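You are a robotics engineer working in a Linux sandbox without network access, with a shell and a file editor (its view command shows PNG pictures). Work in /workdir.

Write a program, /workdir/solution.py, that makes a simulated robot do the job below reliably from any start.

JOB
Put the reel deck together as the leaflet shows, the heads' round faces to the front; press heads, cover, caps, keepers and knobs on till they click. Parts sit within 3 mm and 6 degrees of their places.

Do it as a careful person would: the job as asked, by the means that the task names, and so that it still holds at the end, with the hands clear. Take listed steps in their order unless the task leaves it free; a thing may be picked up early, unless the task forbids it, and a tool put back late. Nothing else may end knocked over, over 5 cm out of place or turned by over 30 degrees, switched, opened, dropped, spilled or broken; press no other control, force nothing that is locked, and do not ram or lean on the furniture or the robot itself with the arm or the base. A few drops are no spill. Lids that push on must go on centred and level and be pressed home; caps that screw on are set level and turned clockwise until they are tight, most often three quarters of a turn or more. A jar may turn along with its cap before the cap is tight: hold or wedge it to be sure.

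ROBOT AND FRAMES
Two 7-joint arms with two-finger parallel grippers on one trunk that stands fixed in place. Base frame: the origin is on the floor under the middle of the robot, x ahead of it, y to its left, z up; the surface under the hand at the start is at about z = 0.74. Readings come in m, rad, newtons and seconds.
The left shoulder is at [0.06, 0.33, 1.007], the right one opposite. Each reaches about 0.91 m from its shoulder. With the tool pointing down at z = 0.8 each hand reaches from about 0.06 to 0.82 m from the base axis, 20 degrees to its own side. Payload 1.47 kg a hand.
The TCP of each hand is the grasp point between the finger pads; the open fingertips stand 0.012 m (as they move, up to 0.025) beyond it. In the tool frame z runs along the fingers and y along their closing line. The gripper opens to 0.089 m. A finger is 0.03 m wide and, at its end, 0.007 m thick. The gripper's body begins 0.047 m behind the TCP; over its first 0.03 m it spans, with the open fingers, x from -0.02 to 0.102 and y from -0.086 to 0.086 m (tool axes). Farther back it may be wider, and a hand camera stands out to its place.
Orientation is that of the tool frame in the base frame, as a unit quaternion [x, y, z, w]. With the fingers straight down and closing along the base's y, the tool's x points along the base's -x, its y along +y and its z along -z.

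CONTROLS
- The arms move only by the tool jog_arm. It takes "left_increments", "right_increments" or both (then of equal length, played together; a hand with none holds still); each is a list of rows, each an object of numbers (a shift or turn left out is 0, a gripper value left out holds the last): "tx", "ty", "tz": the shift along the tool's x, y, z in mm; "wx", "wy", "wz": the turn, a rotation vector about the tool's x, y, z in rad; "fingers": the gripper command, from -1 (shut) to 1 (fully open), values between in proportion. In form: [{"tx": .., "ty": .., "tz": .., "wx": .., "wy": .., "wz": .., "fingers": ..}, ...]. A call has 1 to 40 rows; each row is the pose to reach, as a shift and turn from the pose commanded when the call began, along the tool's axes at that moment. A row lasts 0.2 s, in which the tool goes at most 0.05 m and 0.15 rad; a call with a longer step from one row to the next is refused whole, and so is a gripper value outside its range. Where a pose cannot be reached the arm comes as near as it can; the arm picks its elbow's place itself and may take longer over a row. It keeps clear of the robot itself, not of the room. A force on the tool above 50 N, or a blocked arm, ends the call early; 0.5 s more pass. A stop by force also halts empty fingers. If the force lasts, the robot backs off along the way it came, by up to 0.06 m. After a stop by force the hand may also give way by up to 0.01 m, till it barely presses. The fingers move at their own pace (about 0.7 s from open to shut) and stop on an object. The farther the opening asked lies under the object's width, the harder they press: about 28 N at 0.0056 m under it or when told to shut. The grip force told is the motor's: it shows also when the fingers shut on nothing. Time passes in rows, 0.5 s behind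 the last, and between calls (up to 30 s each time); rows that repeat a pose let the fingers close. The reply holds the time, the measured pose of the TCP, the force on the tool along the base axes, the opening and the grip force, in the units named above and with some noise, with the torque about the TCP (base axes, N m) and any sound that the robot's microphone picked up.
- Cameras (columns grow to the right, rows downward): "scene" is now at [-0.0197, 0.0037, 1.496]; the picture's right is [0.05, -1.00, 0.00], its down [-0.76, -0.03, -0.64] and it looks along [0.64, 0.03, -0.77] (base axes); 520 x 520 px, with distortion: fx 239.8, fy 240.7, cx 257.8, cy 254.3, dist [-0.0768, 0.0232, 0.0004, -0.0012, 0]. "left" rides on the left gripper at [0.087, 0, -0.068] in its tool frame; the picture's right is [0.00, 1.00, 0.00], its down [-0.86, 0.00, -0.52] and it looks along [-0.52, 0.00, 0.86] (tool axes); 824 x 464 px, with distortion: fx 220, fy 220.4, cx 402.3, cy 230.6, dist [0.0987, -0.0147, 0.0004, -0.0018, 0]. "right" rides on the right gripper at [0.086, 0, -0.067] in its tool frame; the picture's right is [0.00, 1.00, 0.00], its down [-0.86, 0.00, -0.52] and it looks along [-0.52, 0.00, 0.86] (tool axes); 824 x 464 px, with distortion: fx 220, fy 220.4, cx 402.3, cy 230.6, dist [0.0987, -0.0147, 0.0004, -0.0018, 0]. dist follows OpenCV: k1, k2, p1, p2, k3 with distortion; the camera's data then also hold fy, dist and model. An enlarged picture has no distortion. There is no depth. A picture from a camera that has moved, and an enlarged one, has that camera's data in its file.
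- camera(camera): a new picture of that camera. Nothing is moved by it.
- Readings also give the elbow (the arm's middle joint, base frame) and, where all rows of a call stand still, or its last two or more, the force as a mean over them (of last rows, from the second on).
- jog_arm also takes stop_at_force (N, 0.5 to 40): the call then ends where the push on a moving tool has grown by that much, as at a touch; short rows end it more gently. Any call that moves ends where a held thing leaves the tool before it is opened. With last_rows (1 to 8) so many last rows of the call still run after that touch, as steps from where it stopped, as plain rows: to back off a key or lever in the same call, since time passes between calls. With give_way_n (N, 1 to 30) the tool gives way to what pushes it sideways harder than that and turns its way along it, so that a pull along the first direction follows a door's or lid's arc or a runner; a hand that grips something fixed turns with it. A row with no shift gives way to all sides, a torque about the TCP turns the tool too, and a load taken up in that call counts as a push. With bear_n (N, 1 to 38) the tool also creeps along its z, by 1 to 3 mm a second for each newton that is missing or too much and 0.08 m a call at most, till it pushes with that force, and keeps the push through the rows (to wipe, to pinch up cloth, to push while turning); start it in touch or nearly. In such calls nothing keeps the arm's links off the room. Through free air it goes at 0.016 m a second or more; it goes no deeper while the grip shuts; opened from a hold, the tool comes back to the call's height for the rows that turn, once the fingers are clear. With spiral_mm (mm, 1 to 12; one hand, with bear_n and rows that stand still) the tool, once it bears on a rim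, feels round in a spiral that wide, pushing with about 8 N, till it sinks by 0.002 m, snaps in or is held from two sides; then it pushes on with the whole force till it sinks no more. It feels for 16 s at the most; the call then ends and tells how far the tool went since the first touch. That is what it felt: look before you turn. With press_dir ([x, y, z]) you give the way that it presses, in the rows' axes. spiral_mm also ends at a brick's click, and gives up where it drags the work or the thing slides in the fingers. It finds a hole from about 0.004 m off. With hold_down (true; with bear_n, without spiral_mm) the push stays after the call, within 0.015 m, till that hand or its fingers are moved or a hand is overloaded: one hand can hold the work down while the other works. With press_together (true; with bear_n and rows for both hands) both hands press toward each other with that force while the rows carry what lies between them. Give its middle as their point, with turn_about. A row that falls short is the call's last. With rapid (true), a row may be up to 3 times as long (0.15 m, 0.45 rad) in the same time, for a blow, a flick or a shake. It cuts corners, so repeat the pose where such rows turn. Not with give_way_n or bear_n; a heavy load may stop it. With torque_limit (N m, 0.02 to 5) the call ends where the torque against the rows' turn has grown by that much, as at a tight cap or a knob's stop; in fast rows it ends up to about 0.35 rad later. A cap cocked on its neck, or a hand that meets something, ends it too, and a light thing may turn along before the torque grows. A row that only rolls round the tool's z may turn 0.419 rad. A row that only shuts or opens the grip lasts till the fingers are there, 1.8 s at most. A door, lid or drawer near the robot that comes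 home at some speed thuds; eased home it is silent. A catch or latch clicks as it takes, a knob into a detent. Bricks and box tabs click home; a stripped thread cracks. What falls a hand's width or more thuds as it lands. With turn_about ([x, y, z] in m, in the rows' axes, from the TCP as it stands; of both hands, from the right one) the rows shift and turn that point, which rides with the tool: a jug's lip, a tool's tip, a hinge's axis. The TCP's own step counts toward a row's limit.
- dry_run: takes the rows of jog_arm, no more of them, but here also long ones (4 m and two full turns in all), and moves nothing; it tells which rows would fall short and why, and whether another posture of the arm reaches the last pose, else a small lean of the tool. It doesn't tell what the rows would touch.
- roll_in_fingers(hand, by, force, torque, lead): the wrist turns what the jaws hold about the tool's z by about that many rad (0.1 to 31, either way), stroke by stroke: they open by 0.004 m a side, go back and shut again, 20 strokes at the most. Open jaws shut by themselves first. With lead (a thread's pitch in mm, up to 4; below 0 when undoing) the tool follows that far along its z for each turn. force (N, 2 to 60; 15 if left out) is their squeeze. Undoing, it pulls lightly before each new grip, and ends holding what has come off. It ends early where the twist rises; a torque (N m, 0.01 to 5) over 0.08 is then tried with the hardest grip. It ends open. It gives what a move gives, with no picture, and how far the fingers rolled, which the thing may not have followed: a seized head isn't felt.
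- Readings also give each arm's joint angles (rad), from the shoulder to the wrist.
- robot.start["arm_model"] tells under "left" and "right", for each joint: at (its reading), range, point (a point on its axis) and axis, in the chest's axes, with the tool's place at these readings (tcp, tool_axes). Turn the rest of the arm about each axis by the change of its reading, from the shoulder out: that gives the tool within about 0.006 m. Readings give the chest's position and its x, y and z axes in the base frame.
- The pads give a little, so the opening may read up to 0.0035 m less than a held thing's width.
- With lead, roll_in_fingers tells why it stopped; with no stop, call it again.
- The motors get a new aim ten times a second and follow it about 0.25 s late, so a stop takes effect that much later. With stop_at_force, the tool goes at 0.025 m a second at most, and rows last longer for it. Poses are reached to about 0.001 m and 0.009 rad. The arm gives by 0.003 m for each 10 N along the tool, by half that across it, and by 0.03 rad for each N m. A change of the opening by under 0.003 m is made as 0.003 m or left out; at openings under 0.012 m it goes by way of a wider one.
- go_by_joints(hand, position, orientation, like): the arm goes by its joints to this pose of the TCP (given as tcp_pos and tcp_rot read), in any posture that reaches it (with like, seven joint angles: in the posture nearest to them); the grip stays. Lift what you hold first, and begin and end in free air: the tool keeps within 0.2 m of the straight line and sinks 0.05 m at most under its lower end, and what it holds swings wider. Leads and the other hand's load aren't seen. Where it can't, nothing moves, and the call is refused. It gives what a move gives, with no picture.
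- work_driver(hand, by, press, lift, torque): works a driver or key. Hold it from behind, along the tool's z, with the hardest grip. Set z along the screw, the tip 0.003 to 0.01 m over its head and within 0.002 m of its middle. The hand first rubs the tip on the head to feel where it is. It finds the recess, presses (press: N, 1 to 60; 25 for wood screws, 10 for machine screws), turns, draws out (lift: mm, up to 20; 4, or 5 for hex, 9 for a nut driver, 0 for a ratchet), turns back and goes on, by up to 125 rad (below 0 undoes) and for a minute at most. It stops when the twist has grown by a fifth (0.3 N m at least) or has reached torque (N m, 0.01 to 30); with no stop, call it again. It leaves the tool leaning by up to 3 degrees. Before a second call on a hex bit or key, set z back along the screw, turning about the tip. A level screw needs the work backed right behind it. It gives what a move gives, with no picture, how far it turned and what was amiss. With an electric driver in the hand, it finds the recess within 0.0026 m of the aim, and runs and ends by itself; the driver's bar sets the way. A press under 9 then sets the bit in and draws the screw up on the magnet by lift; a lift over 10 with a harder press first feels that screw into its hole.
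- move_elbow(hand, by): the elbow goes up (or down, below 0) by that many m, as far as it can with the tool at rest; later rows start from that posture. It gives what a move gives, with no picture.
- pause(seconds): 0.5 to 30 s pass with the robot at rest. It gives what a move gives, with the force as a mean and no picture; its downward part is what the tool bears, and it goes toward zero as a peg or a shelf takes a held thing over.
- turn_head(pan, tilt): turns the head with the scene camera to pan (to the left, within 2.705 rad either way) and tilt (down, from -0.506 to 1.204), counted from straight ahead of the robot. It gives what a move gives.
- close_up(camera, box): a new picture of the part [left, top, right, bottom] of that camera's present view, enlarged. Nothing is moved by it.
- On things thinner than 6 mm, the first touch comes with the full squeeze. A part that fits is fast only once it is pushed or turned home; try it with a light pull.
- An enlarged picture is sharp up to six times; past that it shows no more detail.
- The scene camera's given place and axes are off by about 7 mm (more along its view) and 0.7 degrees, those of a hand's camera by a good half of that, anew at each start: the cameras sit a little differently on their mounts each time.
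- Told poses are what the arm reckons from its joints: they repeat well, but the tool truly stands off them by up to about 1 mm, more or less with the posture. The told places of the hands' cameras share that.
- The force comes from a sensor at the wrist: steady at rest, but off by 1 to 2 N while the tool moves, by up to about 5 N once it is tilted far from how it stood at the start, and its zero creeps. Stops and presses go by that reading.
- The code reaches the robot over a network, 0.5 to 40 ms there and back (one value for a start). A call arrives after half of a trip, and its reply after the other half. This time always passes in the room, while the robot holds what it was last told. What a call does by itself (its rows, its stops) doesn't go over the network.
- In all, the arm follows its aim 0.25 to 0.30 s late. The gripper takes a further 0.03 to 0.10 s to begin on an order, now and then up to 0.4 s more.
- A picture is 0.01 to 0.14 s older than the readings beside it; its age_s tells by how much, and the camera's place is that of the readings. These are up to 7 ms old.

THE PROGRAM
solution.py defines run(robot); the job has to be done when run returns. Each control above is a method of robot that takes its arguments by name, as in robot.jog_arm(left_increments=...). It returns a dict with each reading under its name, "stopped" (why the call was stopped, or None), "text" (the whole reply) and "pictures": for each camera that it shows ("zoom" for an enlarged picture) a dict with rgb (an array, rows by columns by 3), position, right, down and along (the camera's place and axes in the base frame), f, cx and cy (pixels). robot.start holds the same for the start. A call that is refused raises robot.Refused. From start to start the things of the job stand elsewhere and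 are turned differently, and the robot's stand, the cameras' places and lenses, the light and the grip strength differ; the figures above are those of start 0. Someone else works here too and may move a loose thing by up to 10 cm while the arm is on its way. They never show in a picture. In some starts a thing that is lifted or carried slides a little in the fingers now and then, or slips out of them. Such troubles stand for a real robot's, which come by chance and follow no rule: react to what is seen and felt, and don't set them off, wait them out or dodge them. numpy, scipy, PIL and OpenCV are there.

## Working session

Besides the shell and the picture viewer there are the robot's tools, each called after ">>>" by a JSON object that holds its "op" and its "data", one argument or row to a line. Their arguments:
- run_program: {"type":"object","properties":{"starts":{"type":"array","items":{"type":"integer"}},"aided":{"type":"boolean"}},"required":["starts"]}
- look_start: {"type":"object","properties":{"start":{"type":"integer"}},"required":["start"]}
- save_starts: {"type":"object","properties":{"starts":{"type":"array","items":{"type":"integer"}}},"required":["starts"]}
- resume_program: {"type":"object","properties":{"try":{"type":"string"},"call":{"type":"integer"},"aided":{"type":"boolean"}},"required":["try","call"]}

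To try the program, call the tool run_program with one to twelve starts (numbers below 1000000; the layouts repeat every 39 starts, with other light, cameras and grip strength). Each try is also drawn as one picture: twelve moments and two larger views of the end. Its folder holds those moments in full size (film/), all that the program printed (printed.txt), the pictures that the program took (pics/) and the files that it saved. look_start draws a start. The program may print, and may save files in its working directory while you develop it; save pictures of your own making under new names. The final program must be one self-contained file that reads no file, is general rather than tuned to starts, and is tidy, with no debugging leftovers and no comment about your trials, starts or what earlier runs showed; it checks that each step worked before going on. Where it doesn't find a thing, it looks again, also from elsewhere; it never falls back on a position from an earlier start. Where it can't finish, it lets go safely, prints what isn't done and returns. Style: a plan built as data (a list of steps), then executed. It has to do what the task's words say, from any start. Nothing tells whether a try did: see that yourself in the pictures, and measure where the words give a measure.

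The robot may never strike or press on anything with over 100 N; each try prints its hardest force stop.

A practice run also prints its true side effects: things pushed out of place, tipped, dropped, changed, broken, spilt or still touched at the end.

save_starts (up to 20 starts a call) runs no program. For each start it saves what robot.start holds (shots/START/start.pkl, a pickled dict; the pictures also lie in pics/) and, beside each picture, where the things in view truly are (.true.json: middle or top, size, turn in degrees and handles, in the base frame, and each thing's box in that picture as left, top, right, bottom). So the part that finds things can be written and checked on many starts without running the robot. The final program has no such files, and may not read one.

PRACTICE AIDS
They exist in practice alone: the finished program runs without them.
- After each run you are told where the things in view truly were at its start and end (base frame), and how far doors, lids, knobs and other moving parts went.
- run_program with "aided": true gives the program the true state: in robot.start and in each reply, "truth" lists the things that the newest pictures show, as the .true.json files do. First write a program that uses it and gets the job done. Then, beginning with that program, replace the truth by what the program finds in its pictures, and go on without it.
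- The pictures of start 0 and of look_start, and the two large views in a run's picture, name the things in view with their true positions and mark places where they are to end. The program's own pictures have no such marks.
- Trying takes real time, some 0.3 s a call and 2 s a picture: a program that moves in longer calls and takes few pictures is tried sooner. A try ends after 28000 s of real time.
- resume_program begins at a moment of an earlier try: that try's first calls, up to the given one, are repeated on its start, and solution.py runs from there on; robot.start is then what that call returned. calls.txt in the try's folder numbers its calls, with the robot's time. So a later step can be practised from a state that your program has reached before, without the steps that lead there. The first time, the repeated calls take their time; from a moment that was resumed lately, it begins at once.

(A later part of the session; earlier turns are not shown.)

```bash
cd /workdir; cat src/70_work.py
```

```text
# ---------------------------------------------------------------- doing the job

class Cornered(Setback):
    """The hands cannot get at a part."""


class Mover:
    """Takes the hands about over the bench; `load` is the part in the hand, at its pose in the tool's frame."""

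    def __init__(self, rig):
        self.rig, self.arms, self.bench, self.load = rig, rig.arms, None, None

    def bulk(self, arm):
        """Points on the hand and on its load."""
        finger, body = hand_points(10 * int(arm.width / 10))
        points = [finger[::3], body]
        if self.load:
            points.append(apply(self.load.pose, self.load.part.shape.skin[::3]))
        return np.concatenate(points)

    def park(self, arm):
        if not arm.parked:
            self.cross(arm, arm.home)

    def travel(self, arm, goal, width=None):
        for other in self.arms:
            if other is not arm:
                self.park(other)
        if not (self.load and self.carry(arm, goal)):
            self.cross(arm, goal, width)

    def carry(self, arm, goal):
        """Takes the load gently and low over the bench, where a fall would do no harm; tells whether it could."""
        chain, start, relief = arm.chain, arm.aim, self.bench.relief().grown(12)
        relief.z = np.maximum(relief.z, TRAY + 18)
        (last,), (strain,) = chain.solve(goal)
        count = 2 + int(max(apart(start, goal)[0] / 20, np.degrees(np.abs(last - arm.joints).max()) / 6.5))
        postures = np.linspace(arm.joints, last, count)
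        way = chain.forward(postures)[0]
        way[:, :3, 3] = np.linspace(start, goal, count)[:, :3, 3]
        heights = maximum_filter1d(way[:, 2, 3] + 12 - relief.under(way, self.bulk(arm)), 3)
        way[:, 2, 3] = np.minimum(np.maximum.accumulate(heights), np.maximum.accumulate(heights[::-1])[::-1])
        strains = chain.strain(*chain.refine(way, postures, 12))
        log('carry', count, way[:, 2, 3].round(), strains.max())  #D
        if max(strain, strains.max()) > 6:
            return False
        arm.jog(*way, goal, step=25)
        return arm.is_at(goal, 6)

    def cross(self, arm, goal, width=None):
        """Goes straight to a near pose, and else up, across by the joints at the lowest safe height, and down."""
        chain, start, points, relief = arm.chain, arm.aim, self.bulk(arm), self.bench.relief().grown(10)
        (last,), (strain,) = chain.solve(goal)
        if not np.isfinite(strain):
            raise Setback(f'the {arm.side} arm cannot reach where it should go')
        far, turned_by = apart(start, goal)
        if far < 130 and turned_by < 40 and np.abs(last - arm.joints).max() < 1:
            if relief.under(between(start, goal, 8), points).min() > 4:
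                return arm.jog(goal, width=width)
        up, over = (shift(z=max(0, 8 - relief.under([T], points)[0])) @ T for T in (start, goal))
        for back, level in product((0, 70, 140), np.arange(min(up[2, 3], over[2, 3]), 1130, 15)):
            leave, arrive = (shift(-back, 0, max(0, level - T[2, 3])) @ T for T in (up, over))
            if relief.under(between(up, leave, 6) + between(over, arrive, 6), points).min() < 6:
                continue
            ends, miss = chain.refine(np.array([leave, arrive]), [arm.joints, last])
            if miss.max() < 1 and ends[:, 3].min() > 0.5:
                if relief.under(chain.forward(np.linspace(*ends, 25))[0], points).min() > 20:
                    if apart(start, leave)[0] > 1 or width:
                        arm.jog(up, leave, width=width)
                    arm.swing_to(ends[1])
                    return arm.jog(over, goal) if apart(arrive, goal)[0] > 1 else None
        raise Setback(f'the {arm.side} hand has no free way')

    def view(self, arm, points, distance, tilt=20, yaw=None, width=None):
        """A picture of the points by a hand's camera, from as near to this tilt and yaw as is free."""
        point, relief = np.mean(points, axis=0), self.bench.relief().grown(11)
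        yaws, tilts = np.array(list(product(range(0, 360, 15), range(-20, 61, 10)))).T
        hands = np.array([arm.facing(point, distance, tool(*way)) for way in zip(yaws, tilts)])
        off_yaw = np.abs((yaws - (heading(arm.pose[:, 0]) if yaw is None else yaw) + 180) % 360 - 180)
        cost = arm.ease(hands, relief) + np.abs(tilts - tilt) / 20 + off_yaw / (300 if yaw is None else 30)
        cost[relief.under(hands, self.bulk(arm)) < 25] = np.inf
        sight = point + np.linspace(0.2, 1, 20)[:, None] * ((hands @ arm.mount)[:, None, :3, 3] - point)
        cost += 3 * (sight[..., 2] < relief.at(sight)).any(1)
        if not np.isfinite(cost.min()):
            raise Setback(f'the {arm.side} hand cannot look there')
        self.travel(arm, hands[cost.argmin()], width)
        return arm.look(points)


class Scout(Mover):
    """Finds the deck and the parts, and learns how the cameras sit on their mounts."""
    HEAD_TURNS = ((0, 0.85), (0.25, 0.95), (-0.25, 0.95))
    DECK_VIEWS = ((100, 10), (50, 40), (-20, 25), (-90, 10), (-160, 5))

    def overview(self, points):
        return self.rig.scene.take(Camera.told(self.rig.scene.lens), points)

    def tile_views(self):
        return [self.overview(tile + np.c_[oblong(250, 290), np.zeros(4)]) for tile in self.bench.tiles]

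    def see_deck(self):
        """A wide picture of the table, and the deck's pose in it."""
        for head in (None, *self.HEAD_TURNS):
            if head:
                self.rig.call('turn_head', pan=head[0], tilt=head[1])
                self.rig.scene.lens = self.rig.call('camera', camera='scene')['pictures']['scene']
            wide = self.overview(np.c_[oblong(520, 760, (650, 0)), [DECK_TOP] * 4])
            deck = find_deck(wide)
            if deck is not None:
                return wide, deck
        raise Setback('the deck is not to be seen')

    def calibrate(self, arm):
        """Finds the deck in views from all round, and the first time also how the hand's camera sits."""
        deck, camera = self.bench.deck, arm.camera
        corners = apply(deck, np.c_[oblong(200, 290, (-15, 0)), np.zeros(4)])
        pictures = [self.view(arm, corners, 250, tilt, arm.sign * yaw) for yaw, tilt in self.DECK_VIEWS]
        if not camera.calibrated:
            camera.white = plate_colour(pictures, deck)
        for picture in pictures:
            picture.behind(self.bench.mounted(deck), deck[:3, 3], 200).white = np.float32(camera.white)
        seen = [search(picture.coarse(deck[:3, 3], 2), DECK, [deck], grid(30, 2))[0][1] for picture in pictures]
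        deck = shift(*np.mean(seen, axis=0)[:2, 3], DECK_TOP) @ turn(z=heading(deck[:, 0]))
        sigma = np.r_[np.repeat([6, 1], 3) * (0.01 if camera.calibrated else 1), 6, 6, 0.02, 0.03, 0.03, 1]
        fix, deck, support = align(pictures, deck, camera.fix, sigma)
        log('deck', pz(deck))  #D
        if support < 0.25:
            raise Setback(f'the {arm.side} camera does not make out the deck')
        camera.fix, camera.calibrated, arm.deck, self.bench.deck = fix, True, deck, deck

    def prepare(self):
        for arm in self.arms:
            if self.bench:
                self.park(arm)
            else:
                arm.swing_to(arm.chain.solve(arm.home)[0][0])
        wide, deck = self.see_deck()
        self.bench, scene = Bench(deck), self.rig.scene
        scene.white = plate_colour([wide], deck)
        tiles = self.tile_views()
        self.bench.find_furniture(wide, tiles)
        for arm in self.arms:
            self.calibrate(arm)
        central, deck = [wide, *tiles[2:8]], self.bench.deck
        x, _ = fit(lambda x: [(picture, picture.told @ moved(np.eye(4), x), DECK, deck) for picture in central],
                   (5, 5, 8, 1, 1, 1), (25, 18, 12, 8, 6, 4, 3, 2, 1.5, 1, 1))
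        log('scene', x, _)  #D
        scene.fix = moved(np.eye(4), x)
        for picture in (wide, *tiles):
            picture.pose = picture.told @ scene.fix
        self.bench.find_furniture(wide, tiles)
        self.survey(tiles)

    def survey(self, tiles=None):
        """Finds all parts that are not mounted yet with the scene camera."""
        bench = self.bench
        if not tiles:
            for arm in self.arms:
                self.park(arm)
            tiles = self.tile_views()
            if any(arm.deck is None for arm in self.arms):
                with suppress(Setback):
                    deck = self.see_deck()[1]
                    bench.deck = deck @ turn(z=180 * (deck[:3, 0] @ bench.deck[:3, 0] < 0))
            for arm in self.arms:
                if arm.deck is None:
                    self.calibrate(arm)
        bench.survey(tiles, bench.tiles, [step.part for step in PLAN[len(bench.done):]])
        for picture, tile in zip(tiles, bench.tiles):
            bench.find_rails(picture, tile, 270)
        log('survey', pz(bench.deck), *['\n      %s %.2f t%d %s' % (t.part.name, t.score, t.tilt, t.middle.round()) for t in bench.loose])  #D

    def comb(self, part):
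        """Looks for a part with the hands' cameras, which see where the scene camera doesn't."""
        bench, finds = self.bench, []
        for centre in bench.tiles:
            with suppress(Setback):
                picture = self.view(self.arms[int(centre[1] < 0)], around(centre, 150), 300)
                known = bench.known()
                for point in bench.spots(picture, part, centre, 170, known)[:8]:
                    finds += examine(picture.behind(known, point, part.shape.radius), part, point)[:1]
        bench.loose += bench.assign(finds, [part])

    def locate(self, step):
        """The loose parts that would do for a step, the nearest first."""
        for look in (lambda: None, self.survey, lambda: self.comb(step.part)):
            look()
            things = [thing for thing in self.bench.loose if thing.part is step.part]
            if things:
                return sorted(things, key=lambda thing: np.linalg.norm(thing.middle - apply(self.bench.deck, step.seat)))
        raise Setback(f'no {step.part.name} is to be seen')

    def study(self, thing):
        """Looks at a loose part from close by and enters how it lies; gives the pictures."""
        bench, part = self.bench, thing.part
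        side = thing.middle[1] - bench.middle[1] + sum(100 * arm.sign for arm in self.arms if not arm.parked)
        arm, radius = self.arms[int(side < 0)], max(70, part.shape.radius + 25)
        pictures = [self.view(arm, around(thing.middle, radius), 120 + radius, width=part.width + 2 * GAP)]
        guesses = bench.recognise(pictures[0], thing, radius)
        log('guesses', *['%.2f/%d' % (g.score, g.tilt) for g in guesses])  #D
        if guesses and guesses[0].score > 0.45:
            first = guesses[0]
            if first.tilt > 7 or not bench.on_flat(first):
                end_on = heading(first.pose[:, 2]) if part in HEADS and first.tilt > 45 else None
                points = around(first.middle, part.shape.radius + 25)
                pictures.append(self.view(arm, points, 110 + radius, -10, end_on))
                if bench.on_deck(first.middle):
                    guesses = [bench.sound(*pictures, thing, guess) for guess in guesses]
            found = bench.refine(pictures, thing, guesses)
            rivals = [other for kind in (HEADS, REELS) if part in kind for other in kind]
            log('study', found.score, found.tilt, found.middle, found.middle - thing.middle, np.array([rated(pictures, r, found.pose).score for r in rivals]), truth(self.rig, part, found.pose))  #D
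            if found.score > max([0.5] + [rated(pictures, rival, found.pose).score - 0.03 for rival in rivals]):
                thing.pose, thing.score = bench.levelled(found).pose, found.score
                bench.update_near(pictures[0], thing, radius)
                return pictures
        bench.doubted.append(thing)
        raise Setback(f'the {part.name} is not where it was seen')


class Fitter(Scout):
    """Picks the parts up, turns them over where needed, and mounts them."""
    SETBACKS, STOPS, SPIRALS = 8, 12, (2.5, 3.5, 5)

    def __init__(self, rig):
        super().__init__(rig)
        self.move = None

    def hand_at(self, pose, rise=0.):
        """The tool's pose that has the load so far over a pose."""
        return shift(z=rise) @ pose @ inv(self.load.pose)

    def height_over(self, pose):
        return (self.move.arm.pose - self.hand_at(pose))[2, 3]

    def holding(self):
        return self.load is not None and self.move.arm.width > 0.6 * self.load.part.width

    def check_load(self):
        if not self.holding():
            raise Setback(f'the {self.load.part.name} has left the fingers')

    def approach(self, thing, choose, shake):
        """Brings a hand over a part, till a last look bears the chosen move out; gives it and the way out."""
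        part, pictures = thing.part, self.study(thing)
        for _ in range(3):
            planner = partial(Planner, self.bench, self.arms, thing, shake)
            move = choose(planner(GAP)) or choose(planner(GAP / 2))
            if not move:
                dump(self.bench, thing)  #D
                raise Cornered(f'there is no way to take the {part.name} to its place')
            arm, grasp = move.arm, move.start @ move.hold
            log('plan', arm.side, desc(grasp), '->', desc(move.end @ move.hold), 'hold', move.hold[:3, 3], 'lift', move.lift, move.mounts)  #D
            tips = apply(grasp, hand_points(part.width)[0])
            rise = apply(thing.pose, part.shape.skin)[:, 2].max() - tips[:, 2].min()
            back = unit(UP - grasp[2, 1] * grasp[:3, 1])
            self.travel(arm, shift(*back * (rise + 18)) @ grasp, move.opening)
            picture = arm.look(around(thing.middle, part.shape.radius + 12))
            pictures = [p for p in pictures if p.camera is arm.camera] + [picture]
            seen = self.bench.refine(pictures, thing, [Thing(part, move.start)])
            log('hover', rated([picture], part, seen.pose).score, seen.tilt, seen.middle - thing.middle, pz(self.bench.levelled(seen).pose @ inv(move.start))[3:])  #D
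            if rated([picture], part, seen.pose).score < 0.3:
                pictures = self.study(thing)
                continue
            thing.pose = self.bench.levelled(seen).pose
            far, turned_by = apart(thing.pose @ shift(z=part.height / 2), move.start @ shift(z=part.height / 2))
            if far < 2.5 and turned_by < 5:
                return move._replace(start=thing.pose), back * (rise + 3)
        raise Setback(f'the {part.name} is not seen clearly')

    def pick(self, thing, choose, shake):
        self.move, clear = self.approach(thing, choose, shake)
        arm, part, hold, grasp = self.move.arm, thing.part, self.move.hold, self.move.start @ self.move.hold
        arm.reach(shift(*clear) @ grasp)
        if arm.feel_to(grasp, 5, step=3) and apart(arm.pose, grasp)[0] > 1.5:
            raise Setback(f'the fingers met something on their way to the {part.name}')
        log('at grasp', arm.pose[:3, 3] - grasp[:3, 3])  #D
        arm.jog(width=0)
        self.load = Thing(part, inv(arm.pose) @ self.move.start)
        self.load.pose[1, 3] = inv(hold)[1, 3]
        if not -3.7 < arm.width - span(part, inv(hold))[1] < 2:
            self.bench.doubted += [thing] * (not self.holding())
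            self.let_go()
            raise Setback(f'the {part.name} is not properly between the fingers')
        self.bench.loose.remove(thing)
        arm.jog(shift(*clear) @ arm.aim, step=12)

    def take(self, thing, step, shake):
        """Picks a part up for a step, or else a neighbour that is in the way."""
        try:
            self.pick(thing, lambda planner: planner.best(step), shake)
        except Cornered:
            others = [other for other in self.bench.loose if other is not thing]
            gaps = [np.linalg.norm(other.middle - thing.middle) - other.part.shape.radius for other in others]
            if min(gaps, default=np.inf) > thing.part.shape.radius + 60:
                raise
            self.pick(others[np.argmin(gaps + 15 * shake * np.random.rand(len(gaps)))], Planner.aside, shake)

    def see_load(self, also):
        """Enters how the load sits in the fingers; gives the picture, which shows some other points too."""
        arm, part, held = self.move.arm, self.load.part, self.load.pose
        middle = apply(held, UP * part.height / 2)
        picture = arm.look(np.r_[also, apply(arm.pose @ held, part.shape.skin), around(apply(arm.pose, middle), 28)])
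        self.check_load()
        hand, reaches = picture.hand, (2, 1.5, 1, 0.6, 0.4, 0.4)

        def slid(pose, x):
            return hand @ shift(*middle + x[:3]) @ turn(y=x[3]) @ shift(*-middle) @ inv(hand) @ pose

        tipped = [slid(hand @ held, [0, 0, 0, a]) for a in range(-24, 25, 6)]
        offsets = grid(10, 1)[:, [0, 2, 1]] @ hand[:3, :3].T
        guesses = [pose for _, pose in search(picture.coarse(hand[:3, 3], 0.7), part.shape, tipped, offsets, 3)]
        poses = [fit_pose([picture], part.shape, hand @ held, reaches, (2, 2, 0.15, 0.8, 0.8, 2))[0]]
        for guess in [hand @ held] + guesses:
            x, _ = fit(lambda x: [(picture, picture.pose, part.shape, slid(guess, x))], (1.5, 0.7, 1.5, 3), reaches)
            poses.append(slid(guess, x))
        gains = [agreement(picture, part, pose) - np.dot(apart(pose, poses[0]), (0.006, 0.003)) for pose in poses]
        gains[0] += 0.12
        log('load', *['%.2f%s%d' % (g, (inv(hand) @ T @ shift(z=part.height / 2) - held @ shift(z=part.height / 2))[:3, 3].round(1).tolist(), turn_of(inv(hand) @ T @ inv(held))[1]) for g, T in zip(gains, poses)], 'SLID' * int(np.argmax(gains) > 0), truth(self.rig, part, poses[np.argmax(gains)]))  #D
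        self.load.pose = inv(hand) @ poses[np.argmax(gains)]
        picture.own.append((part.shape, hand @ self.load.pose))
        return picture

    def see_seat(self, picture, step):
        """The deck's pose as a picture shows it at the pin or socket of a step."""
        arm, top = self.move.arm, shift(*step.seat[:2], step.entry)
        pin = arm.deck @ top
        picture.behind(self.bench.mounted(arm.deck), pin[:3, 3], 150)
        x, support = fit(lambda x: [(picture, picture.pose, DECK, moved(pin, x) @ inv(top))],
                         (1.5, 1.5, 1.5, 0.4, 0.4, 0.4), (2.5, 1.5, 1, 0.6, 0.4, 0.4))
        seen, = picture.on_level(picture.project(pin[:3, 3] + x[:3]), pin[2, 3])
        log('seat', seen - pin[:3, 3], x, support)  #D
        if support < 0.2:
            arm.deck = None
            raise Setback('the deck is not where it was seen')
        return placed(pin, seen) @ inv(top)

    def let_go(self):
        arm, part = self.move.arm, self.load.part
        arm.jog(width=max(part.width, arm.width) + 2 * GAP, rest=1)
        self.load = None
        arm.jog(shift(z=part.height + 12) @ arm.aim, step=15)

    def set_down(self, pose, lift=0.):
        """Leaves the load on the table at a pose, lowered till it touches unless the hand has to stay higher."""
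        arm, part = self.move.arm, self.load.part
        self.travel(arm, self.hand_at(pose, lift + 10))
        arm.feel_to(self.hand_at(pose, lift - 0.5 if lift > 0.5 else -4), 4, step=1.2)
        self.check_load()
        log('set down', arm.pose[:3, 3] - self.hand_at(pose)[:3, 3])  #D
        thing = Thing(part, arm.pose @ self.load.pose)
        self.let_go()
        self.bench.loose.append(thing)

    def line_up(self, step):
        """Holds the load a little over its pin or socket; gives the pose in which it will be seated."""
        arm, rise = self.move.arm, step.entry - step.seat[2] + 12
        spot = inv(self.bench.deck) @ self.move.end
        seat = arm.deck @ spot
        for _ in range(3):
            self.travel(arm, self.hand_at(seat, rise))
            seat = self.see_seat(self.see_load(around(seat[:3, 3], 45)), step) @ spot
            if arm.is_at(self.hand_at(seat, rise), 5):
                break
        return seat

    def thread(self, step):
        """Threads the load on, feeling round for the way where it doesn't go at once; gives its height over its seat."""
        arm, part, entry = self.move.arm, step.part, step.entry - step.seat[2]
        low = self.move.lift if self.move.lift > 0.5 else -1
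        threaded = (entry + max(low, 4 if part in HEADS else 1)) / 2
        for spiral in self.SPIRALS:
            seat = self.line_up(step)
            arm.reach(self.hand_at(seat, entry + 5))
            arm.feel_to(self.hand_at(seat, low), 4)
            log('foot', arm.pose[:3, 3] - self.hand_at(seat)[:3, 3])  #D
            if self.holding() and self.height_over(seat) > threaded:
                arm.press(18 if part.clicks else 10, spiral_mm=spiral)
                log('spiralled', arm.pose[:3, 3] - self.hand_at(seat)[:3, 3])  #D
            if self.height_over(seat) < (threaded if self.holding() else entry - 3):
                return self.height_over(seat)
            self.check_load()
            arm.jog(shift(z=entry + 12 - self.height_over(seat)) @ arm.pose, step=10)
        arm.deck = None
        raise Setback(f'the {part.name} does not go on')

    def push(self, step, risen):
        """Presses on a part with the lowest spot of the fingertips; gives its height over its seat."""
        arm, part = self.move.arm, step.part
        width, slope = 0 if part.clicks else 12, arm.aim[2, 0]
        tip = apply(placed(arm.aim, 0), [-15 * np.sign(slope) * (abs(slope) > 0.08), 0, fingertip(width)])
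        home = placed(arm.aim, apply(arm.deck, step.seat) + UP * part.height - tip)
        arm.jog(shift(z=8) @ arm.aim, width=width)
        arm.reach(shift(z=max(risen, 0) + 5) @ home)
        if arm.feel_to(shift(z=-4) @ home, 4):
            arm.press(35 if part.clicks else 10)
        risen = (arm.pose - home)[2, 3]
        arm.jog(shift(z=15) @ arm.pose)
        log('proud', risen, self.rig.clicks)  #D
        return risen

    def mount(self, step):
        """Puts the load on its seat, and makes sure by the click or by touch that it is home."""
        arm, part, clicks = self.move.arm, step.part, self.rig.clicks
        risen = self.thread(step)
        if part.clicks and self.rig.clicks == clicks and self.holding():
            arm.press(20, give_way_n=4)
            log('pressed', self.height_over(arm.deck @ inv(self.bench.deck) @ self.move.end), self.rig.clicks - clicks)  #D
        self.let_go()
        for _ in range(3):
            if self.rig.clicks > clicks if part.clicks else abs(risen) < 1.8:
                break
            risen = self.push(step, risen)
        if self.rig.clicks == clicks and abs(risen) > 1.8:
            raise Setback(f'the {part.name} does not go home')
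        self.bench.done.append(step)

    def recover(self):
        """Puts back what is still held, and gets the hand clear."""
        if self.holding():
            with suppress(Setback):
                self.move.arm.jog(shift(z=15) @ self.move.arm.pose)
                self.set_down(self.move.start)
        if self.load:
            self.let_go()

    def carry_out(self, step):
        """Does one step of the plan; after a setback it looks the table over anew and tries again."""
        setbacks, stale = 0, False
        for _ in range(self.SETBACKS + self.STOPS):
            try:
                if stale:
                    self.survey()
                stale, things = False, self.locate(step)
                self.take(things[setbacks // 2 % len(things)], step, 0.7 * min(setbacks, 3))
                if self.move.mounts:
                    return self.mount(step)
                self.set_down(self.move.end, self.move.lift)
            except Setback as setback:
                log('SETBACK', setback)  #D
                setbacks, stale = setbacks + 1, True
                with suppress(Setback):
                    self.recover()
                if setbacks == self.SETBACKS:
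                    raise
        raise Setback(f'the {step.part.name} does not come to lie so that it can be mounted')

    def finish(self):
        for action in (self.recover, *(partial(self.park, arm) for arm in self.arms if self.bench)):
            with suppress(Setback):
                action()


def run(robot):
    fitter, to_do = Fitter(Rig(robot)), list(PLAN)
    try:
        try:
            fitter.prepare()
        except Setback:
            fitter.prepare()
        while to_do:
            log('=====', to_do[0].part.name, to_do[0].seat, 'cpu %.0f' % time.process_time())  #D
            fitter.carry_out(to_do[0])
            to_do.pop(0)
    except Setback as setback:
        print(f'Stopped: {setback}. Not mounted: {", ".join(step.part.name for step in to_do)}.')
    else:
        print('The reel deck is put together.')
    fitter.finish()
```

```bash
cd /workdir; cat src/00_head.py src/10_shapes.py src/20_fit.py src/30_parts.py
```

```text
"""Puts the reel deck together. Lengths are in mm, angles in degrees, poses are 4 x 4 matrices."""
from collections import namedtuple
from contextlib import suppress
from functools import cache, cached_property, partial
from itertools import product

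import cv2
import numpy as np
from scipy.ndimage import maximum_filter1d
from scipy.optimize import least_squares, linear_sum_assignment
from scipy.spatial.transform import Rotation

UP = np.array([0., 0., 1.])


# ---------------------------------------------------------------- poses

def unit(v):
    return v / np.maximum(np.linalg.norm(v, axis=-1, keepdims=True), 1e-12)


def shift(x=0., y=0., z=0.):
    T = np.eye(4)
    T[:3, 3] = x, y, z
    return T


def turn(x=0., y=0., z=0.):
    """The turn by a rotation vector."""
    T = np.eye(4)
    T[:3, :3] = cv2.Rodrigues(np.radians([x, y, z]))[0]
    return T


def placed(T, point):
    """The pose with the axes of T at another point."""
    T = T.copy()
    T[:3, 3] = point
    return T


def moved(T, x):
    """T after a shift x[:3] and a turn x[3:] about its origin, both along the outer axes."""
    return placed(turn(*x[3:6]) @ T, T[:3, 3] + x[:3])


def inv(T):
    return np.linalg.inv(T)


def apply(T, points):
    return np.asarray(points) @ T[:3, :3].T + T[:3, 3]


def turn_of(T):
    return np.degrees(Rotation.from_matrix(T[:3, :3]).as_rotvec())


def apart(A, B):
    """The distance and the angle between two poses."""
    return np.linalg.norm(A[:3, 3] - B[:3, 3]), np.linalg.norm(turn_of(B @ inv(A)))


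def between(A, B, count):
    """Evenly spaced poses from after A up to B."""
    x = np.r_[B[:3, 3] - A[:3, 3], turn_of(B @ inv(A))]
    return [moved(A, x * k / count) for k in range(1, count + 1)]


def around(point, radius):
    return np.asarray(point) + radius * np.r_[np.eye(3), -np.eye(3)]


def angle(a, b):
    return np.degrees(np.arccos(np.clip(unit(a) @ unit(b), -1, 1)))


def swing(a, b):
    """The shortest turn that takes direction a to direction b."""
    return turn(*unit(np.cross(a, b) + 1e-9 * np.cross(a, [0.6, 0.8, 0.1])) * angle(a, b))


def heading(v):
    return np.degrees(np.arctan2(v[1], v[0]))


def tool(yaw, tilt=0., roll=0.):
    """Fingers down, the camera on the side that yaw points to; tilt raises the camera."""
    return turn(z=yaw) @ turn(x=180) @ turn(y=tilt) @ turn(x=roll)


# ---------------------------------------------------------------- shapes

class Shape:
    """Sample points on the edges and faces of a thing, and the convex pieces that it is made of."""
    SIDES = 18

    def __init__(self, *solids):
        edges, faces, pieces = ([item for solid in solids for item in solid[k]] for k in range(3))
        self.point, self.tangent, self.left, self.right, self.smooth = map(np.array, zip(*edges))
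        self.spot, self.normal, self.paint = map(np.array, zip(*faces))
        self.planes = np.array([p + p[:1] * (self.SIDES + 2 - len(p)) for p in pieces])
        self.skin = np.r_[self.point, self.spot]
        self.solids = [np.array([edge[0] for edge in solid[0]]) for solid in solids]
        self.middle = (self.point.min(0) + self.point.max(0)) / 2
        self.radius = np.linalg.norm(self.point - self.middle, axis=1).max()

    def hides(self, points, eye, margin=-0.15):
        """Which points the shape hides from an eye."""
        hidden = np.linalg.norm(np.cross(unit(points - eye), self.middle - eye), axis=1) < self.radius + 2
        n, d = self.planes[..., :3], self.planes[..., 3] + margin
        gap = (d[..., None] - n @ points[hidden].T).astype(np.float32)
        rate = gap - (d - n @ eye)[..., None].astype(np.float32)
        t = gap / np.where(np.abs(rate) < 1e-6, 1e-6, rate)
        enter = np.where(rate <= -1e-6, t, 0).max(1)
        leave = np.where(rate > -1e-6, t, 1).min(1)
        hidden[hidden] = (np.maximum(enter, 0) < np.minimum(leave, 1)).any(0)
        return hidden

    def seen_edges(self, eye):
        ray = unit(eye - self.point)
        a, b = (ray * self.left).sum(1), (ray * self.right).sum(1)
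        index = np.flatnonzero(np.where(self.smooth, (a > 0) != (b > 0), np.maximum(a, b) > 0.03))
        return index[~self.hides(self.point[index], eye)]

    def seen_faces(self, eye):
        index = np.flatnonzero((unit(eye - self.spot) * self.normal).sum(1) > 0.25)
        return index[~self.hides(self.spot[index], eye)]


def spread(length, step):
    n = max(1, int(np.ceil(length / step)))
    return (np.arange(n) + 0.5) / n


def turned(profile, paints, at=(0, 0)):
    """A round solid. The profile (radius, z) runs from the bottom's middle round the outside to the top's."""
    edges, faces, pieces = [], [], []
    origin, profile = np.array([*at, 0.]), np.array(profile, float)
    paints = (paints.split() * len(profile))[:len(profile) - 1]

    def around(n, phase=0.):
        return [np.array([np.cos(a), np.sin(a), 0]) for a in (np.arange(n) + phase) * 2 * np.pi / n]

    normals = unit(np.diff(profile, axis=0)[:, ::-1] * [1, -1])
    for i, (a, b, (out, up)) in enumerate(zip(profile, profile[1:], normals)):
        length = np.linalg.norm(b - a)
        if i and a[0] > 0:
            smooth = normals[i - 1] @ normals[i] > 0.85 and paints[i - 1] == paints[i]
            edges += [(origin + a[0] * e + a[1] * UP, np.cross(UP, e), normals[i - 1, 0] * e + normals[i - 1, 1] * UP,
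                       out * e + up * UP, smooth) for e in around(int(np.clip(3 * a[0], 12, 72)))]
        if length > 1.6:
            for t in spread(length, max(3.5, a[0] / 5, b[0] / 5)):
                r, z = a + t * (b - a)
                faces += [(origin + r * e + z * UP, out * e + up * UP, paints[i])
                          for e in around(int(np.clip(1.6 * r, 6, 30)), t)]
        if b[1] > a[1]:
            pieces.append([[*(out * e + up * UP), (out * e + up * UP) @ origin + 0.985 * out * a[0] + up * a[1]]
                           for e in around(Shape.SIDES)] + [[0, 0, 1, b[1] + 0.1], [0, 0, -1, 0.1 - a[1]]])
        if b[1] > a[1] + 1.6:
            for t in spread(length, 2.5):
                r, z = a + t * (b - a)
                edges += [(origin + r * e + z * UP, out * UP - up * e, out * f + up * UP, out * g + up * UP, True)
                          for e, f, g in zip(around(36), around(36, -0.5), around(36, 0.5))]
    return edges, faces, pieces


def prism(corners, low, high, paint, step=2.5):
    """A solid on a convex outline that runs anticlockwise; without height, a mark on a top."""
    edges, faces = [], []
    corners = np.c_[corners, np.zeros(len(corners))]
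    sides = np.roll(corners, -1, 0) - corners
    outs = unit(np.cross(sides, UP))
    for i, (a, side, out) in enumerate(zip(corners, sides, outs)):
        length = np.linalg.norm(side)
        for t in spread(length, step):
            edges.append((a + t * side + high * UP, side / length, UP, out if high > low else UP, False))
            if high > low:
                edges.append((a + t * side + low * UP, side / length, -UP, out, False))
        if high > low:
            edges += [(a + (low + t * (high - low)) * UP, UP, outs[i - 1], out, outs[i - 1] @ out > 0.6)
                      for t in spread(high - low, step)]
            faces += [(a + s * side + (low + t * (high - low)) * UP, out, paint)
                      for s in spread(length, 1.5 * step) for t in spread(high - low, 1.5 * step)]
    first, size, reach = corners.min(0), np.ptp(corners, axis=0), (outs * corners).sum(1)
    grid = [first + size * [s, t, 0] for s in spread(size[0], 1.5 * step) for t in spread(size[1], 1.5 * step)]
    for z, out in [(high, UP), (low, -UP)][:2 if high > low else 1]:
        faces += [(p + z * UP, out, paint) for p in grid if (outs @ p < reach - 0.5).all()]
    planes = np.c_[outs, reach].tolist() + [[0, 0, 1, high + 0.1], [0, 0, -1, 0.1 - low]]
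    return edges, faces, [planes] if high > low else []


def oblong(length, width, at=(0, 0)):
    return np.array([(-1, -1), (1, -1), (1, 1), (-1, 1)]) * [length / 2, width / 2] + at


# ---------------------------------------------------------------- pictures and fitting

# Relative to the deck's plate: log(red / green), log(blue / green), their spreads, least and most brightness.
PAINTS = {
    'white': (0.03, 0.05, 0.15, 0.15, 0.48, 9), 'black': (0.08, 0, 0.4, 0.35, -9, 0.44),
    'metal': (0.02, 0.06, 0.18, 0.17, 0.36, 9), 'brass': (0.14, -0.65, 0.27, 0.42, 0.3, 9),
    'orange': (0.62, -0.68, 0.24, 0.38, 0.25, 9), 'red': (0.88, 0, 0.26, 0.25, 0.3, 9),
    'blue': (-0.35, 0.5, 0.3, 0.3, 0.15, 9), 'green': (-0.3, 0, 0.17, 0.2, 0.1, 0.75),
    'mat': (0.5, 0.02, 0.17, 0.14, 0.2, 9), 'wood': (0.17, -0.28, 0.13, 0.17, 0.35, 9),
    'hub': (0.05, 0, 0.3, 0.35, -9, 0.62), 'any': (0, 0, 9, 9, -9, 9)}
TURNS = 8


class Picture:
    """A picture without distortion, the pose of its camera, and the colour that the deck's plate has in it."""

    def __init__(self, rgb, f, centre, pose, white=(200., 200., 200.)):
        self.rgb, self.f, self.centre, self.pose, self.white = rgb, f, np.array(centre), pose, np.float32(white)
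        self.tone = cv2.GaussianBlur(np.log(rgb.astype(np.float32) + 16), (0, 0), 0.9)
        self.own, self.hidden_by, self.shrunk = [], [], {}

    def scale(self, point):
        """Pixels to the mm at a point."""
        return self.f / apply(inv(self.pose), point)[2]

    def coarse(self, point, grain):
        """The picture with pixels no finer than `grain` mm at a point."""
        k = min(1., 1.2 ** -round(np.log(grain * self.scale(point)) / np.log(1.2)))
        if k not in self.shrunk:
            rgb = cv2.resize(self.rgb, None, fx=k, fy=k, interpolation=cv2.INTER_AREA)
            self.shrunk[k] = Picture(rgb, k * self.f, k * (self.centre + 0.5) - 0.5, self.pose, self.white)
        self.shrunk[k].pose, self.shrunk[k].hidden_by = self.pose, self.hidden_by
        return self.shrunk[k]

    @cached_property
    def layers(self):
        """Maps from 0 to 1: an edge is near (one for each way that it runs), then each paint shows."""
        gx, gy = (cv2.Sobel(self.tone, -1, *order) / 8 for order in ((1, 0), (0, 1)))
        slopes = [np.linalg.norm(gx * np.cos(a) + gy * np.sin(a), axis=2) for a in np.arange(TURNS) * np.pi / TURNS]
        layers = []
        for k, slope in enumerate(slopes):
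            clear = np.maximum(slope - 1.2 * slopes[k - TURNS // 2] - 0.012, 0)
            layers.append(cv2.GaussianBlur(clear / (clear + 0.03), (0, 0), 0.7))
        colour = self.rgb.astype(np.float32) / self.white
        red, green, blue = np.log(colour + 0.04).transpose(2, 0, 1)
        light, glare = colour.max(2), self.rgb[..., 1] > 249
        for name, (a, b, da, db, dark, bright) in PAINTS.items():
            hue = np.exp(-0.5 * (((red - green - a) / da) ** 2 + ((blue - green - b) / db) ** 2) ** 2)
            layers.append(hue * np.clip(0.5 + 7 * np.minimum(light - dark, bright - light), 0, 1))
            layers[-1][glare] = 0.85 * (name in ('white', 'metal', 'brass'))
        return np.array(layers, np.float32)

    def paint(self, name):
        return self.layers[TURNS + list(PAINTS).index(name)]

    def paints(self, names):
        return np.max([self.paint(name) for name in names], axis=0)

    @staticmethod
    def at(image, pixels):
        u, v = np.clip(np.rint(pixels), 0, np.array(image.shape[1::-1]) - 1).astype(int).T
        return image[v, u]

    def read(self, image, points):
        return self.at(image, self.project(points))

    def pixels(self, local):
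        return local[..., :2] / np.maximum(local[..., 2:], 1) * self.f + self.centre

    def project(self, points):
        return self.pixels(apply(inv(self.pose), points))

    def on_level(self, pixels, z):
        ray = np.c_[(np.reshape(pixels, (-1, 2)) - self.centre) / self.f, np.ones(np.size(pixels) // 2)] @ self.pose[:3, :3].T
        return self.pose[:3, 3] + ray * ((z - self.pose[2, 3]) / ray[:, 2:])

    def shows(self, points, border=3):
        """Which points of the room lie in the picture and behind nothing that is known."""
        uv = self.project(points)
        seen = ((uv > border) & (uv < np.array(self.rgb.shape[1::-1]) - border)).all(1)
        for shape, pose in self.hidden_by:
            back = inv(pose)
            seen[seen] = ~shape.hides(apply(back, points[seen]), apply(back, self.pose[:3, 3]), 0.6)
        return seen

    def behind(self, others, point, radius):
        """Notes which of the (shape, pose) pairs may hide something within a radius of a point."""
        ray = unit(point - self.pose[:3, 3])
        self.hidden_by = self.own + [
            (shape, pose) for shape, pose in others
            if np.linalg.norm(np.cross(ray, apply(pose, shape.middle) - point)) < shape.radius + radius]
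        return self

    def outline(self, shape, pose):
        """The edge samples in view: their numbers, pixels and normals."""
        index = shape.seen_edges(apply(inv(pose), self.pose[:3, 3]))
        index = index[self.shows(apply(pose, shape.point[index]))]
        uv = self.project(apply(pose, shape.point[index]))
        along = self.project(apply(pose, shape.point[index] + 0.1 * shape.tangent[index])) - uv
        return index, uv, unit(along)[:, ::-1] * [1, -1]

    def nearest_edges(self, uv, normal, reach):
        """How far along its normal each sample finds a clear edge, and how clear that is (0 to 1)."""
        steps = np.arange(-np.ceil(reach) - 2, np.ceil(reach) + 3)
        line = uv[:, None] + steps[:, None] * normal[:, None]
        side = normal[:, None, ::-1] * [1, -1]
        rows = [cv2.remap(self.tone, (line + k * side).astype(np.float32), None, cv2.INTER_LINEAR,
                          borderMode=cv2.BORDER_REPLICATE) for k in (-1.5, 0, 1.5)]
        profile = sum(rows) / 3
        slope = np.linalg.norm(profile[:, 2:] - profile[:, :-2], axis=2) / 2
        skew = np.linalg.norm(rows[2] - rows[0], axis=2)[:, 2:-2] / 3
        a, b, c = slope[:, :-2], slope[:, 1:-1], slope[:, 2:]
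        offset = steps[2:-2] + (a - c) / np.minimum(2 * (a - 2 * b + c), -1e-6)
        clear = np.where((b >= a) & (b > c), np.maximum(b - 1.5 * skew - 0.012, 0), 0)
        clear /= clear + 0.04
        best = np.arange(len(uv)), (clear * np.exp(-(offset / reach) ** 2)).argmax(1)
        return np.clip(offset[best], -reach - 1, reach + 1), clear[best]

    def match(self, shape, pose, offsets=np.zeros((1, 3)), samples=70):
        """How well (0 to 1) edges and paints agree with a shape at a pose, for each offset of that pose."""
        edges, _, normal = self.outline(shape, pose)
        faces = shape.seen_faces(apply(inv(pose), self.pose[:3, 3]))
        faces = faces[self.shows(apply(pose, shape.spot[faces]))]
        if len(edges) < 10 or len(faces) < 5:
            return np.zeros(len(offsets))
        ways = np.rint(np.arctan2(normal[:, 1], normal[:, 0]) * TURNS / np.pi).astype(int) % TURNS
        ray, out = unit(pose[:3, 3] - self.pose[:3, 3]), shape.normal[faces] @ pose[:3, :3].T
        mirrors_ground = (shape.paint[faces] == 'metal') & (ray[2] - 2 * (out @ ray) * out[:, 2] < 0)
        paints = TURNS + np.array([list(PAINTS).index(p) for p in np.where(mirrors_ground, 'any', shape.paint[faces])])
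        back, score = inv(self.pose), 1
        offsets = (offsets @ back[:3, :3].T).astype(np.float32)
        for points, layer, power in ((shape.point[edges], ways, 0), (shape.spot[faces], paints, -0.5)):
            keep = np.linspace(0, len(points) - 1, min(samples, len(points))).astype(int)
            local, layer = apply(back @ pose, points[keep]).astype(np.float32), layer[keep]
            uv = np.clip(self.pixels(local + offsets[:, None]) + 0.5, 0, np.array(self.rgb.shape[1::-1]) - 1).astype(int)
            weight = np.bincount(layer)[layer] ** float(power) * np.where(layer == len(self.layers) - 1, 1e-6, 1)
            score = score * (self.layers[layer, uv[..., 1], uv[..., 0]] @ weight / weight.sum())
        return np.sqrt(score)


def search(picture, shape, poses, offsets, keep=1):
    """The best of all poses at all offsets, as (score, pose)."""
    scores = np.array([picture.match(shape, pose, offsets) for pose in poses])
    return [(scores[k].max(), shift(*offsets[scores[k].argmax()]) @ poses[k]) for k in np.argsort(-scores.max(1))[:keep]]


def grid(reach, step):
    """Level offsets within a reach."""
    x, y = np.meshgrid(*[np.arange(-(reach // step), reach // step + 1) * step] * 2)
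    return np.c_[x.ravel(), y.ravel(), 0 * x.ravel()][np.hypot(x, y).ravel() <= reach]


def fit(scene, sigma, reaches):
    """The parameters that lay the shapes' edges on the pictures' edges, and the share of edges found.

    scene(x) lists (picture, camera pose, shape, pose); sigma is the expected size of each parameter."""
    sigma = np.array(sigma, float)
    x, support = np.zeros(len(sigma)), 0.
    for reach in reaches:
        matches, weight = [], []
        for picture, camera, shape, pose in scene(x):
            picture.pose = camera
            index, uv, normal = picture.outline(shape, pose)
            scale = picture.f / np.linalg.norm(pose[:3, 3] - camera[:3, 3])
            offset, clear = picture.nearest_edges(uv, normal, max(1.5, reach * scale)) if len(uv) else ([], [])
            matches.append((index, uv + np.reshape(offset, (-1, 1)) * normal, normal / scale))
            weight.append(clear)
        weight = np.concatenate(weight)
        if len(weight) < 12:
            return x, 0.

        def misses(x):
            return np.concatenate([
                ((picture.pixels(apply(inv(camera) @ pose, shape.point[index])) - goal) * normal).sum(1)
                for (picture, camera, shape, pose), (index, goal, normal) in zip(scene(x), matches)])

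        miss = misses(x)
        J = np.array([(misses(x + 0.01 * e) - miss) / 0.01 for e in np.eye(len(x))]).T
        step = np.zeros(len(x))
        for width in (0.7 * reach, 0.4 * reach, 0.3 * reach, 0.3 * reach):
            w = weight / (1 + ((miss + J @ step) / width) ** 2) ** 2 / (3 * width) ** 2
            step = -np.linalg.solve(J.T @ (w[:, None] * J) + np.diag(sigma ** -2), J.T @ (w * miss) + x / sigma ** 2)
        x = x + step
        support = np.mean(weight * np.exp(-((miss + J @ step) / reach) ** 2))
    for picture, camera, _, _ in scene(x):
        picture.pose = camera
    return x, support


def fit_pose(pictures, shape, pose, reaches=(1.5, 1, 0.6, 0.4, 0.4), sigma=(8, 8, 8, 20, 20, 20)):
    x, support = fit(lambda x: [(p, p.pose, shape, moved(pose, x)) for p in pictures], sigma, reaches)
    return moved(pose, x), support


# ---------------------------------------------------------------- the kit and the deck

TABLE, TRAY, DECK_TOP = 740., 749., 795.

# width and zone: across and along the part where it is gripped.
Part = namedtuple('Part', 'name shape height width zone round clicks')


def head(name, paint):
    outline = [(9, -10), (9, 10), (-3, 10), (-7.55, 5.75), (-9, 0), (-7.55, -5.75), (-3, -10)]
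    shape = Shape(prism(oblong(7.4, 11.5), 0, 8.1, 'brass'), prism(outline, 8.1, 23.2, 'metal'),
                  prism(outline, 23.2, 28, paint))
    return Part(name, shape, 28, 20, (8, 28), False, True)


def reel(name, paint):
    shape = Shape(turned([(0, 0), (63.4, 0), (63.4, 0.9), (50, 0.9)], paint),
                  turned([(0, 10.1), (63.4, 10.1), (63.4, 11), (46, 11), (22, 11)], f'any any {paint} any'),
                  turned([(22, 11), (16.9, 11), (16.9, 22.7), (16.5, 23), (4.2, 23), (0, 23)], 'any hub hub hub black'))
    return Part(name, shape, 23, 34, (11, 23), True, False)


ERASE, RECORD, PLAY = head('erase head', 'black'), head('record head', 'red'), head('play head', 'blue')
FULL, EMPTY = reel('full reel', 'brass'), reel('empty reel', 'metal')
COVER = Part('head cover', Shape(prism(oblong(30.6, 139.8), 13, 21.7, 'green', 4), *[
    turned([(0, 0), (3.2, 0), (6.4, 0), (6.4, 13), (0, 13)], 'black green green green', (0, y)) for y in (-62, 62)]),
    22, 32, (13, 22), False, True)
PINCH = Part('pinch roller', Shape(turned(
    [(0, 0), (3.2, 0), (6.6, 0), (13.4, 0), (14, 0.6), (14, 13.4), (13.4, 14), (6.6, 14), (3.2, 14), (0, 14)],
    'black brass black black black black black brass black')), 14, 28, (1, 13), True, False)
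GUIDE = Part('guide roller', Shape(turned(
    [(0, 0), (3.2, 0), (10.5, 0), (11, 0.5), (11, 2), (9.4, 3.3), (9.4, 10.7), (11, 12), (11, 13.5), (10.5, 14),
     (3.2, 14), (0, 14)], 'black ' + 'metal ' * 9 + 'black')), 14, 22, (1, 13), True, False)
CAP = Part('roller cap', Shape(turned(
    [(0, 0), (3.2, 0), (7.5, 0), (7.5, 7.9), (7.05, 11.6), (6.15, 12.5), (0, 12.5)], 'any' + ' white' * 5)),
    12.5, 15, (0, 10), True, True)
PLATTER = Part('reel platter', Shape(turned(
    [(0, 0), (4.2, 0), (25.4, 0), (26, 0.6), (26, 10.2), (25.3, 11), (24.6, 11), (24.6, 12), (4.2, 12), (0, 12)],
    'any metal metal metal metal metal black black any')), 12, 52, (1, 10), True, False)
KEEPER = Part('reel keeper', Shape(turned(
    [(0, 0), (4.2, 0), (11, 0), (11, 11.9), (9.1, 17.8), (8, 19), (0, 19)], 'any' + ' orange' * 5)),
    19, 22, (0, 13), True, True)
KNOB = Part('black knob', Shape(turned(
    [(0, 0), (3.2, 0), (11.5, 0), (11.5, 10.6), (10.7, 17.5), (9.5, 18.8), (8.55, 19), (0, 19)],
    'black ' * 6 + 'metal')), 19, 23, (0, 13), True, True)
KIT = (ERASE, RECORD, PLAY, COVER, PINCH, GUIDE, CAP, PLATTER, FULL, EMPTY, KEEPER, KNOB)
HEAD_FLATS = (0, 47, 90, 180, 270, 313)
HEADS, REELS, REVERSIBLE = (ERASE, RECORD, PLAY), (FULL, EMPTY), (PINCH, GUIDE)


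def post(at, radius, height, base, base_height, paint):
    nose = 0.35 * radius
    return [turned([(0, 0), (base, 0), (base, base_height), (0, base_height)], paint, at),
            turned([(0, base_height), (radius, base_height), (radius, height - nose), (radius - nose, height),
                    (0, height)], 'metal', at)]


def bare_deck():
    """The deck about the middle of its plate; x runs to its back and y to its left."""
    solids = [prism(oblong(215, 292.7), 0, 0, 'white', 4), *post((-82, -88), 3, 35, 6, 12, 'brass'),
              turned([(0, 0), (3, 0), (3, 25.4), (2.4, 26), (0, 26)], 'metal', (-63, -88))]
    for y, paint in ((36, 'black'), (0, 'red'), (-36, 'blue')):
        solids += [prism(oblong(5.85, 20.75, (-73.5, y)), 0, 0, paint),
                   prism(oblong(17.7, 20.7, (-57, y)), 0, 8.7, 'black'),
                   prism(oblong(8.8, 12.75, (-57, y)), 8.7, 8.7, 'any')]
    for side, knob in ((1, 124), (-1, -129)):
        solids += [*post((43, 75 * side), 4, 50, 9, 2, 'brass'), *post((-44, 124 * side), 3, 35, 6, 12, 'brass'),
                   *post((-57, 62 * side), 3, 30, 6, 18, 'metal'),
                   turned([(0, 3), (3, 3), (3, 14), (2, 15), (0, 15)], 'metal', (-89, knob))]
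    return Shape(*solids)


DECK = bare_deck()
LEAFLET = Shape(prism(oblong(306, 408, (153, 0)), -1, 0, 'white', 16))
CASE = Shape(prism(oblong(220, 300), TABLE - DECK_TOP, -1.5, 'green', 8), prism(oblong(215, 292.7), -1.5, 0, 'white', 8))

# seat: where the part's foot ends, on the deck; entry: the height at which it meets its pin or socket.
Step = namedtuple('Step', 'part seat entry')
PLAN = [
    Step(ERASE, (-57, 36, 0.7), 8.7), Step(RECORD, (-57, 0, 0.7), 8.7), Step(PLAY, (-57, -36, 0.7), 8.7),
    Step(COVER, (-57, 0, 19.4), 30),
    Step(PINCH, (-82, -88, 12.3), 35), Step(GUIDE, (-44, 124, 12.3), 35), Step(GUIDE, (-44, -124, 12.3), 35),
    Step(CAP, (-82, -88, 26.8), 35), Step(CAP, (-44, 124, 26.8), 35), Step(CAP, (-44, -124, 26.8), 35),
    Step(PLATTER, (43, 75, 1.8), 50), Step(PLATTER, (43, -75, 1.8), 50),
    Step(FULL, (43, 75, 14), 50), Step(EMPTY, (43, -75, 14), 50),
    Step(KEEPER, (43, 75, 38), 50), Step(KEEPER, (43, -75, 38), 50),
    Step(KNOB, (-89, 124, 3.2), 15), Step(KNOB, (-89, -129, 3.2), 15),
]
```

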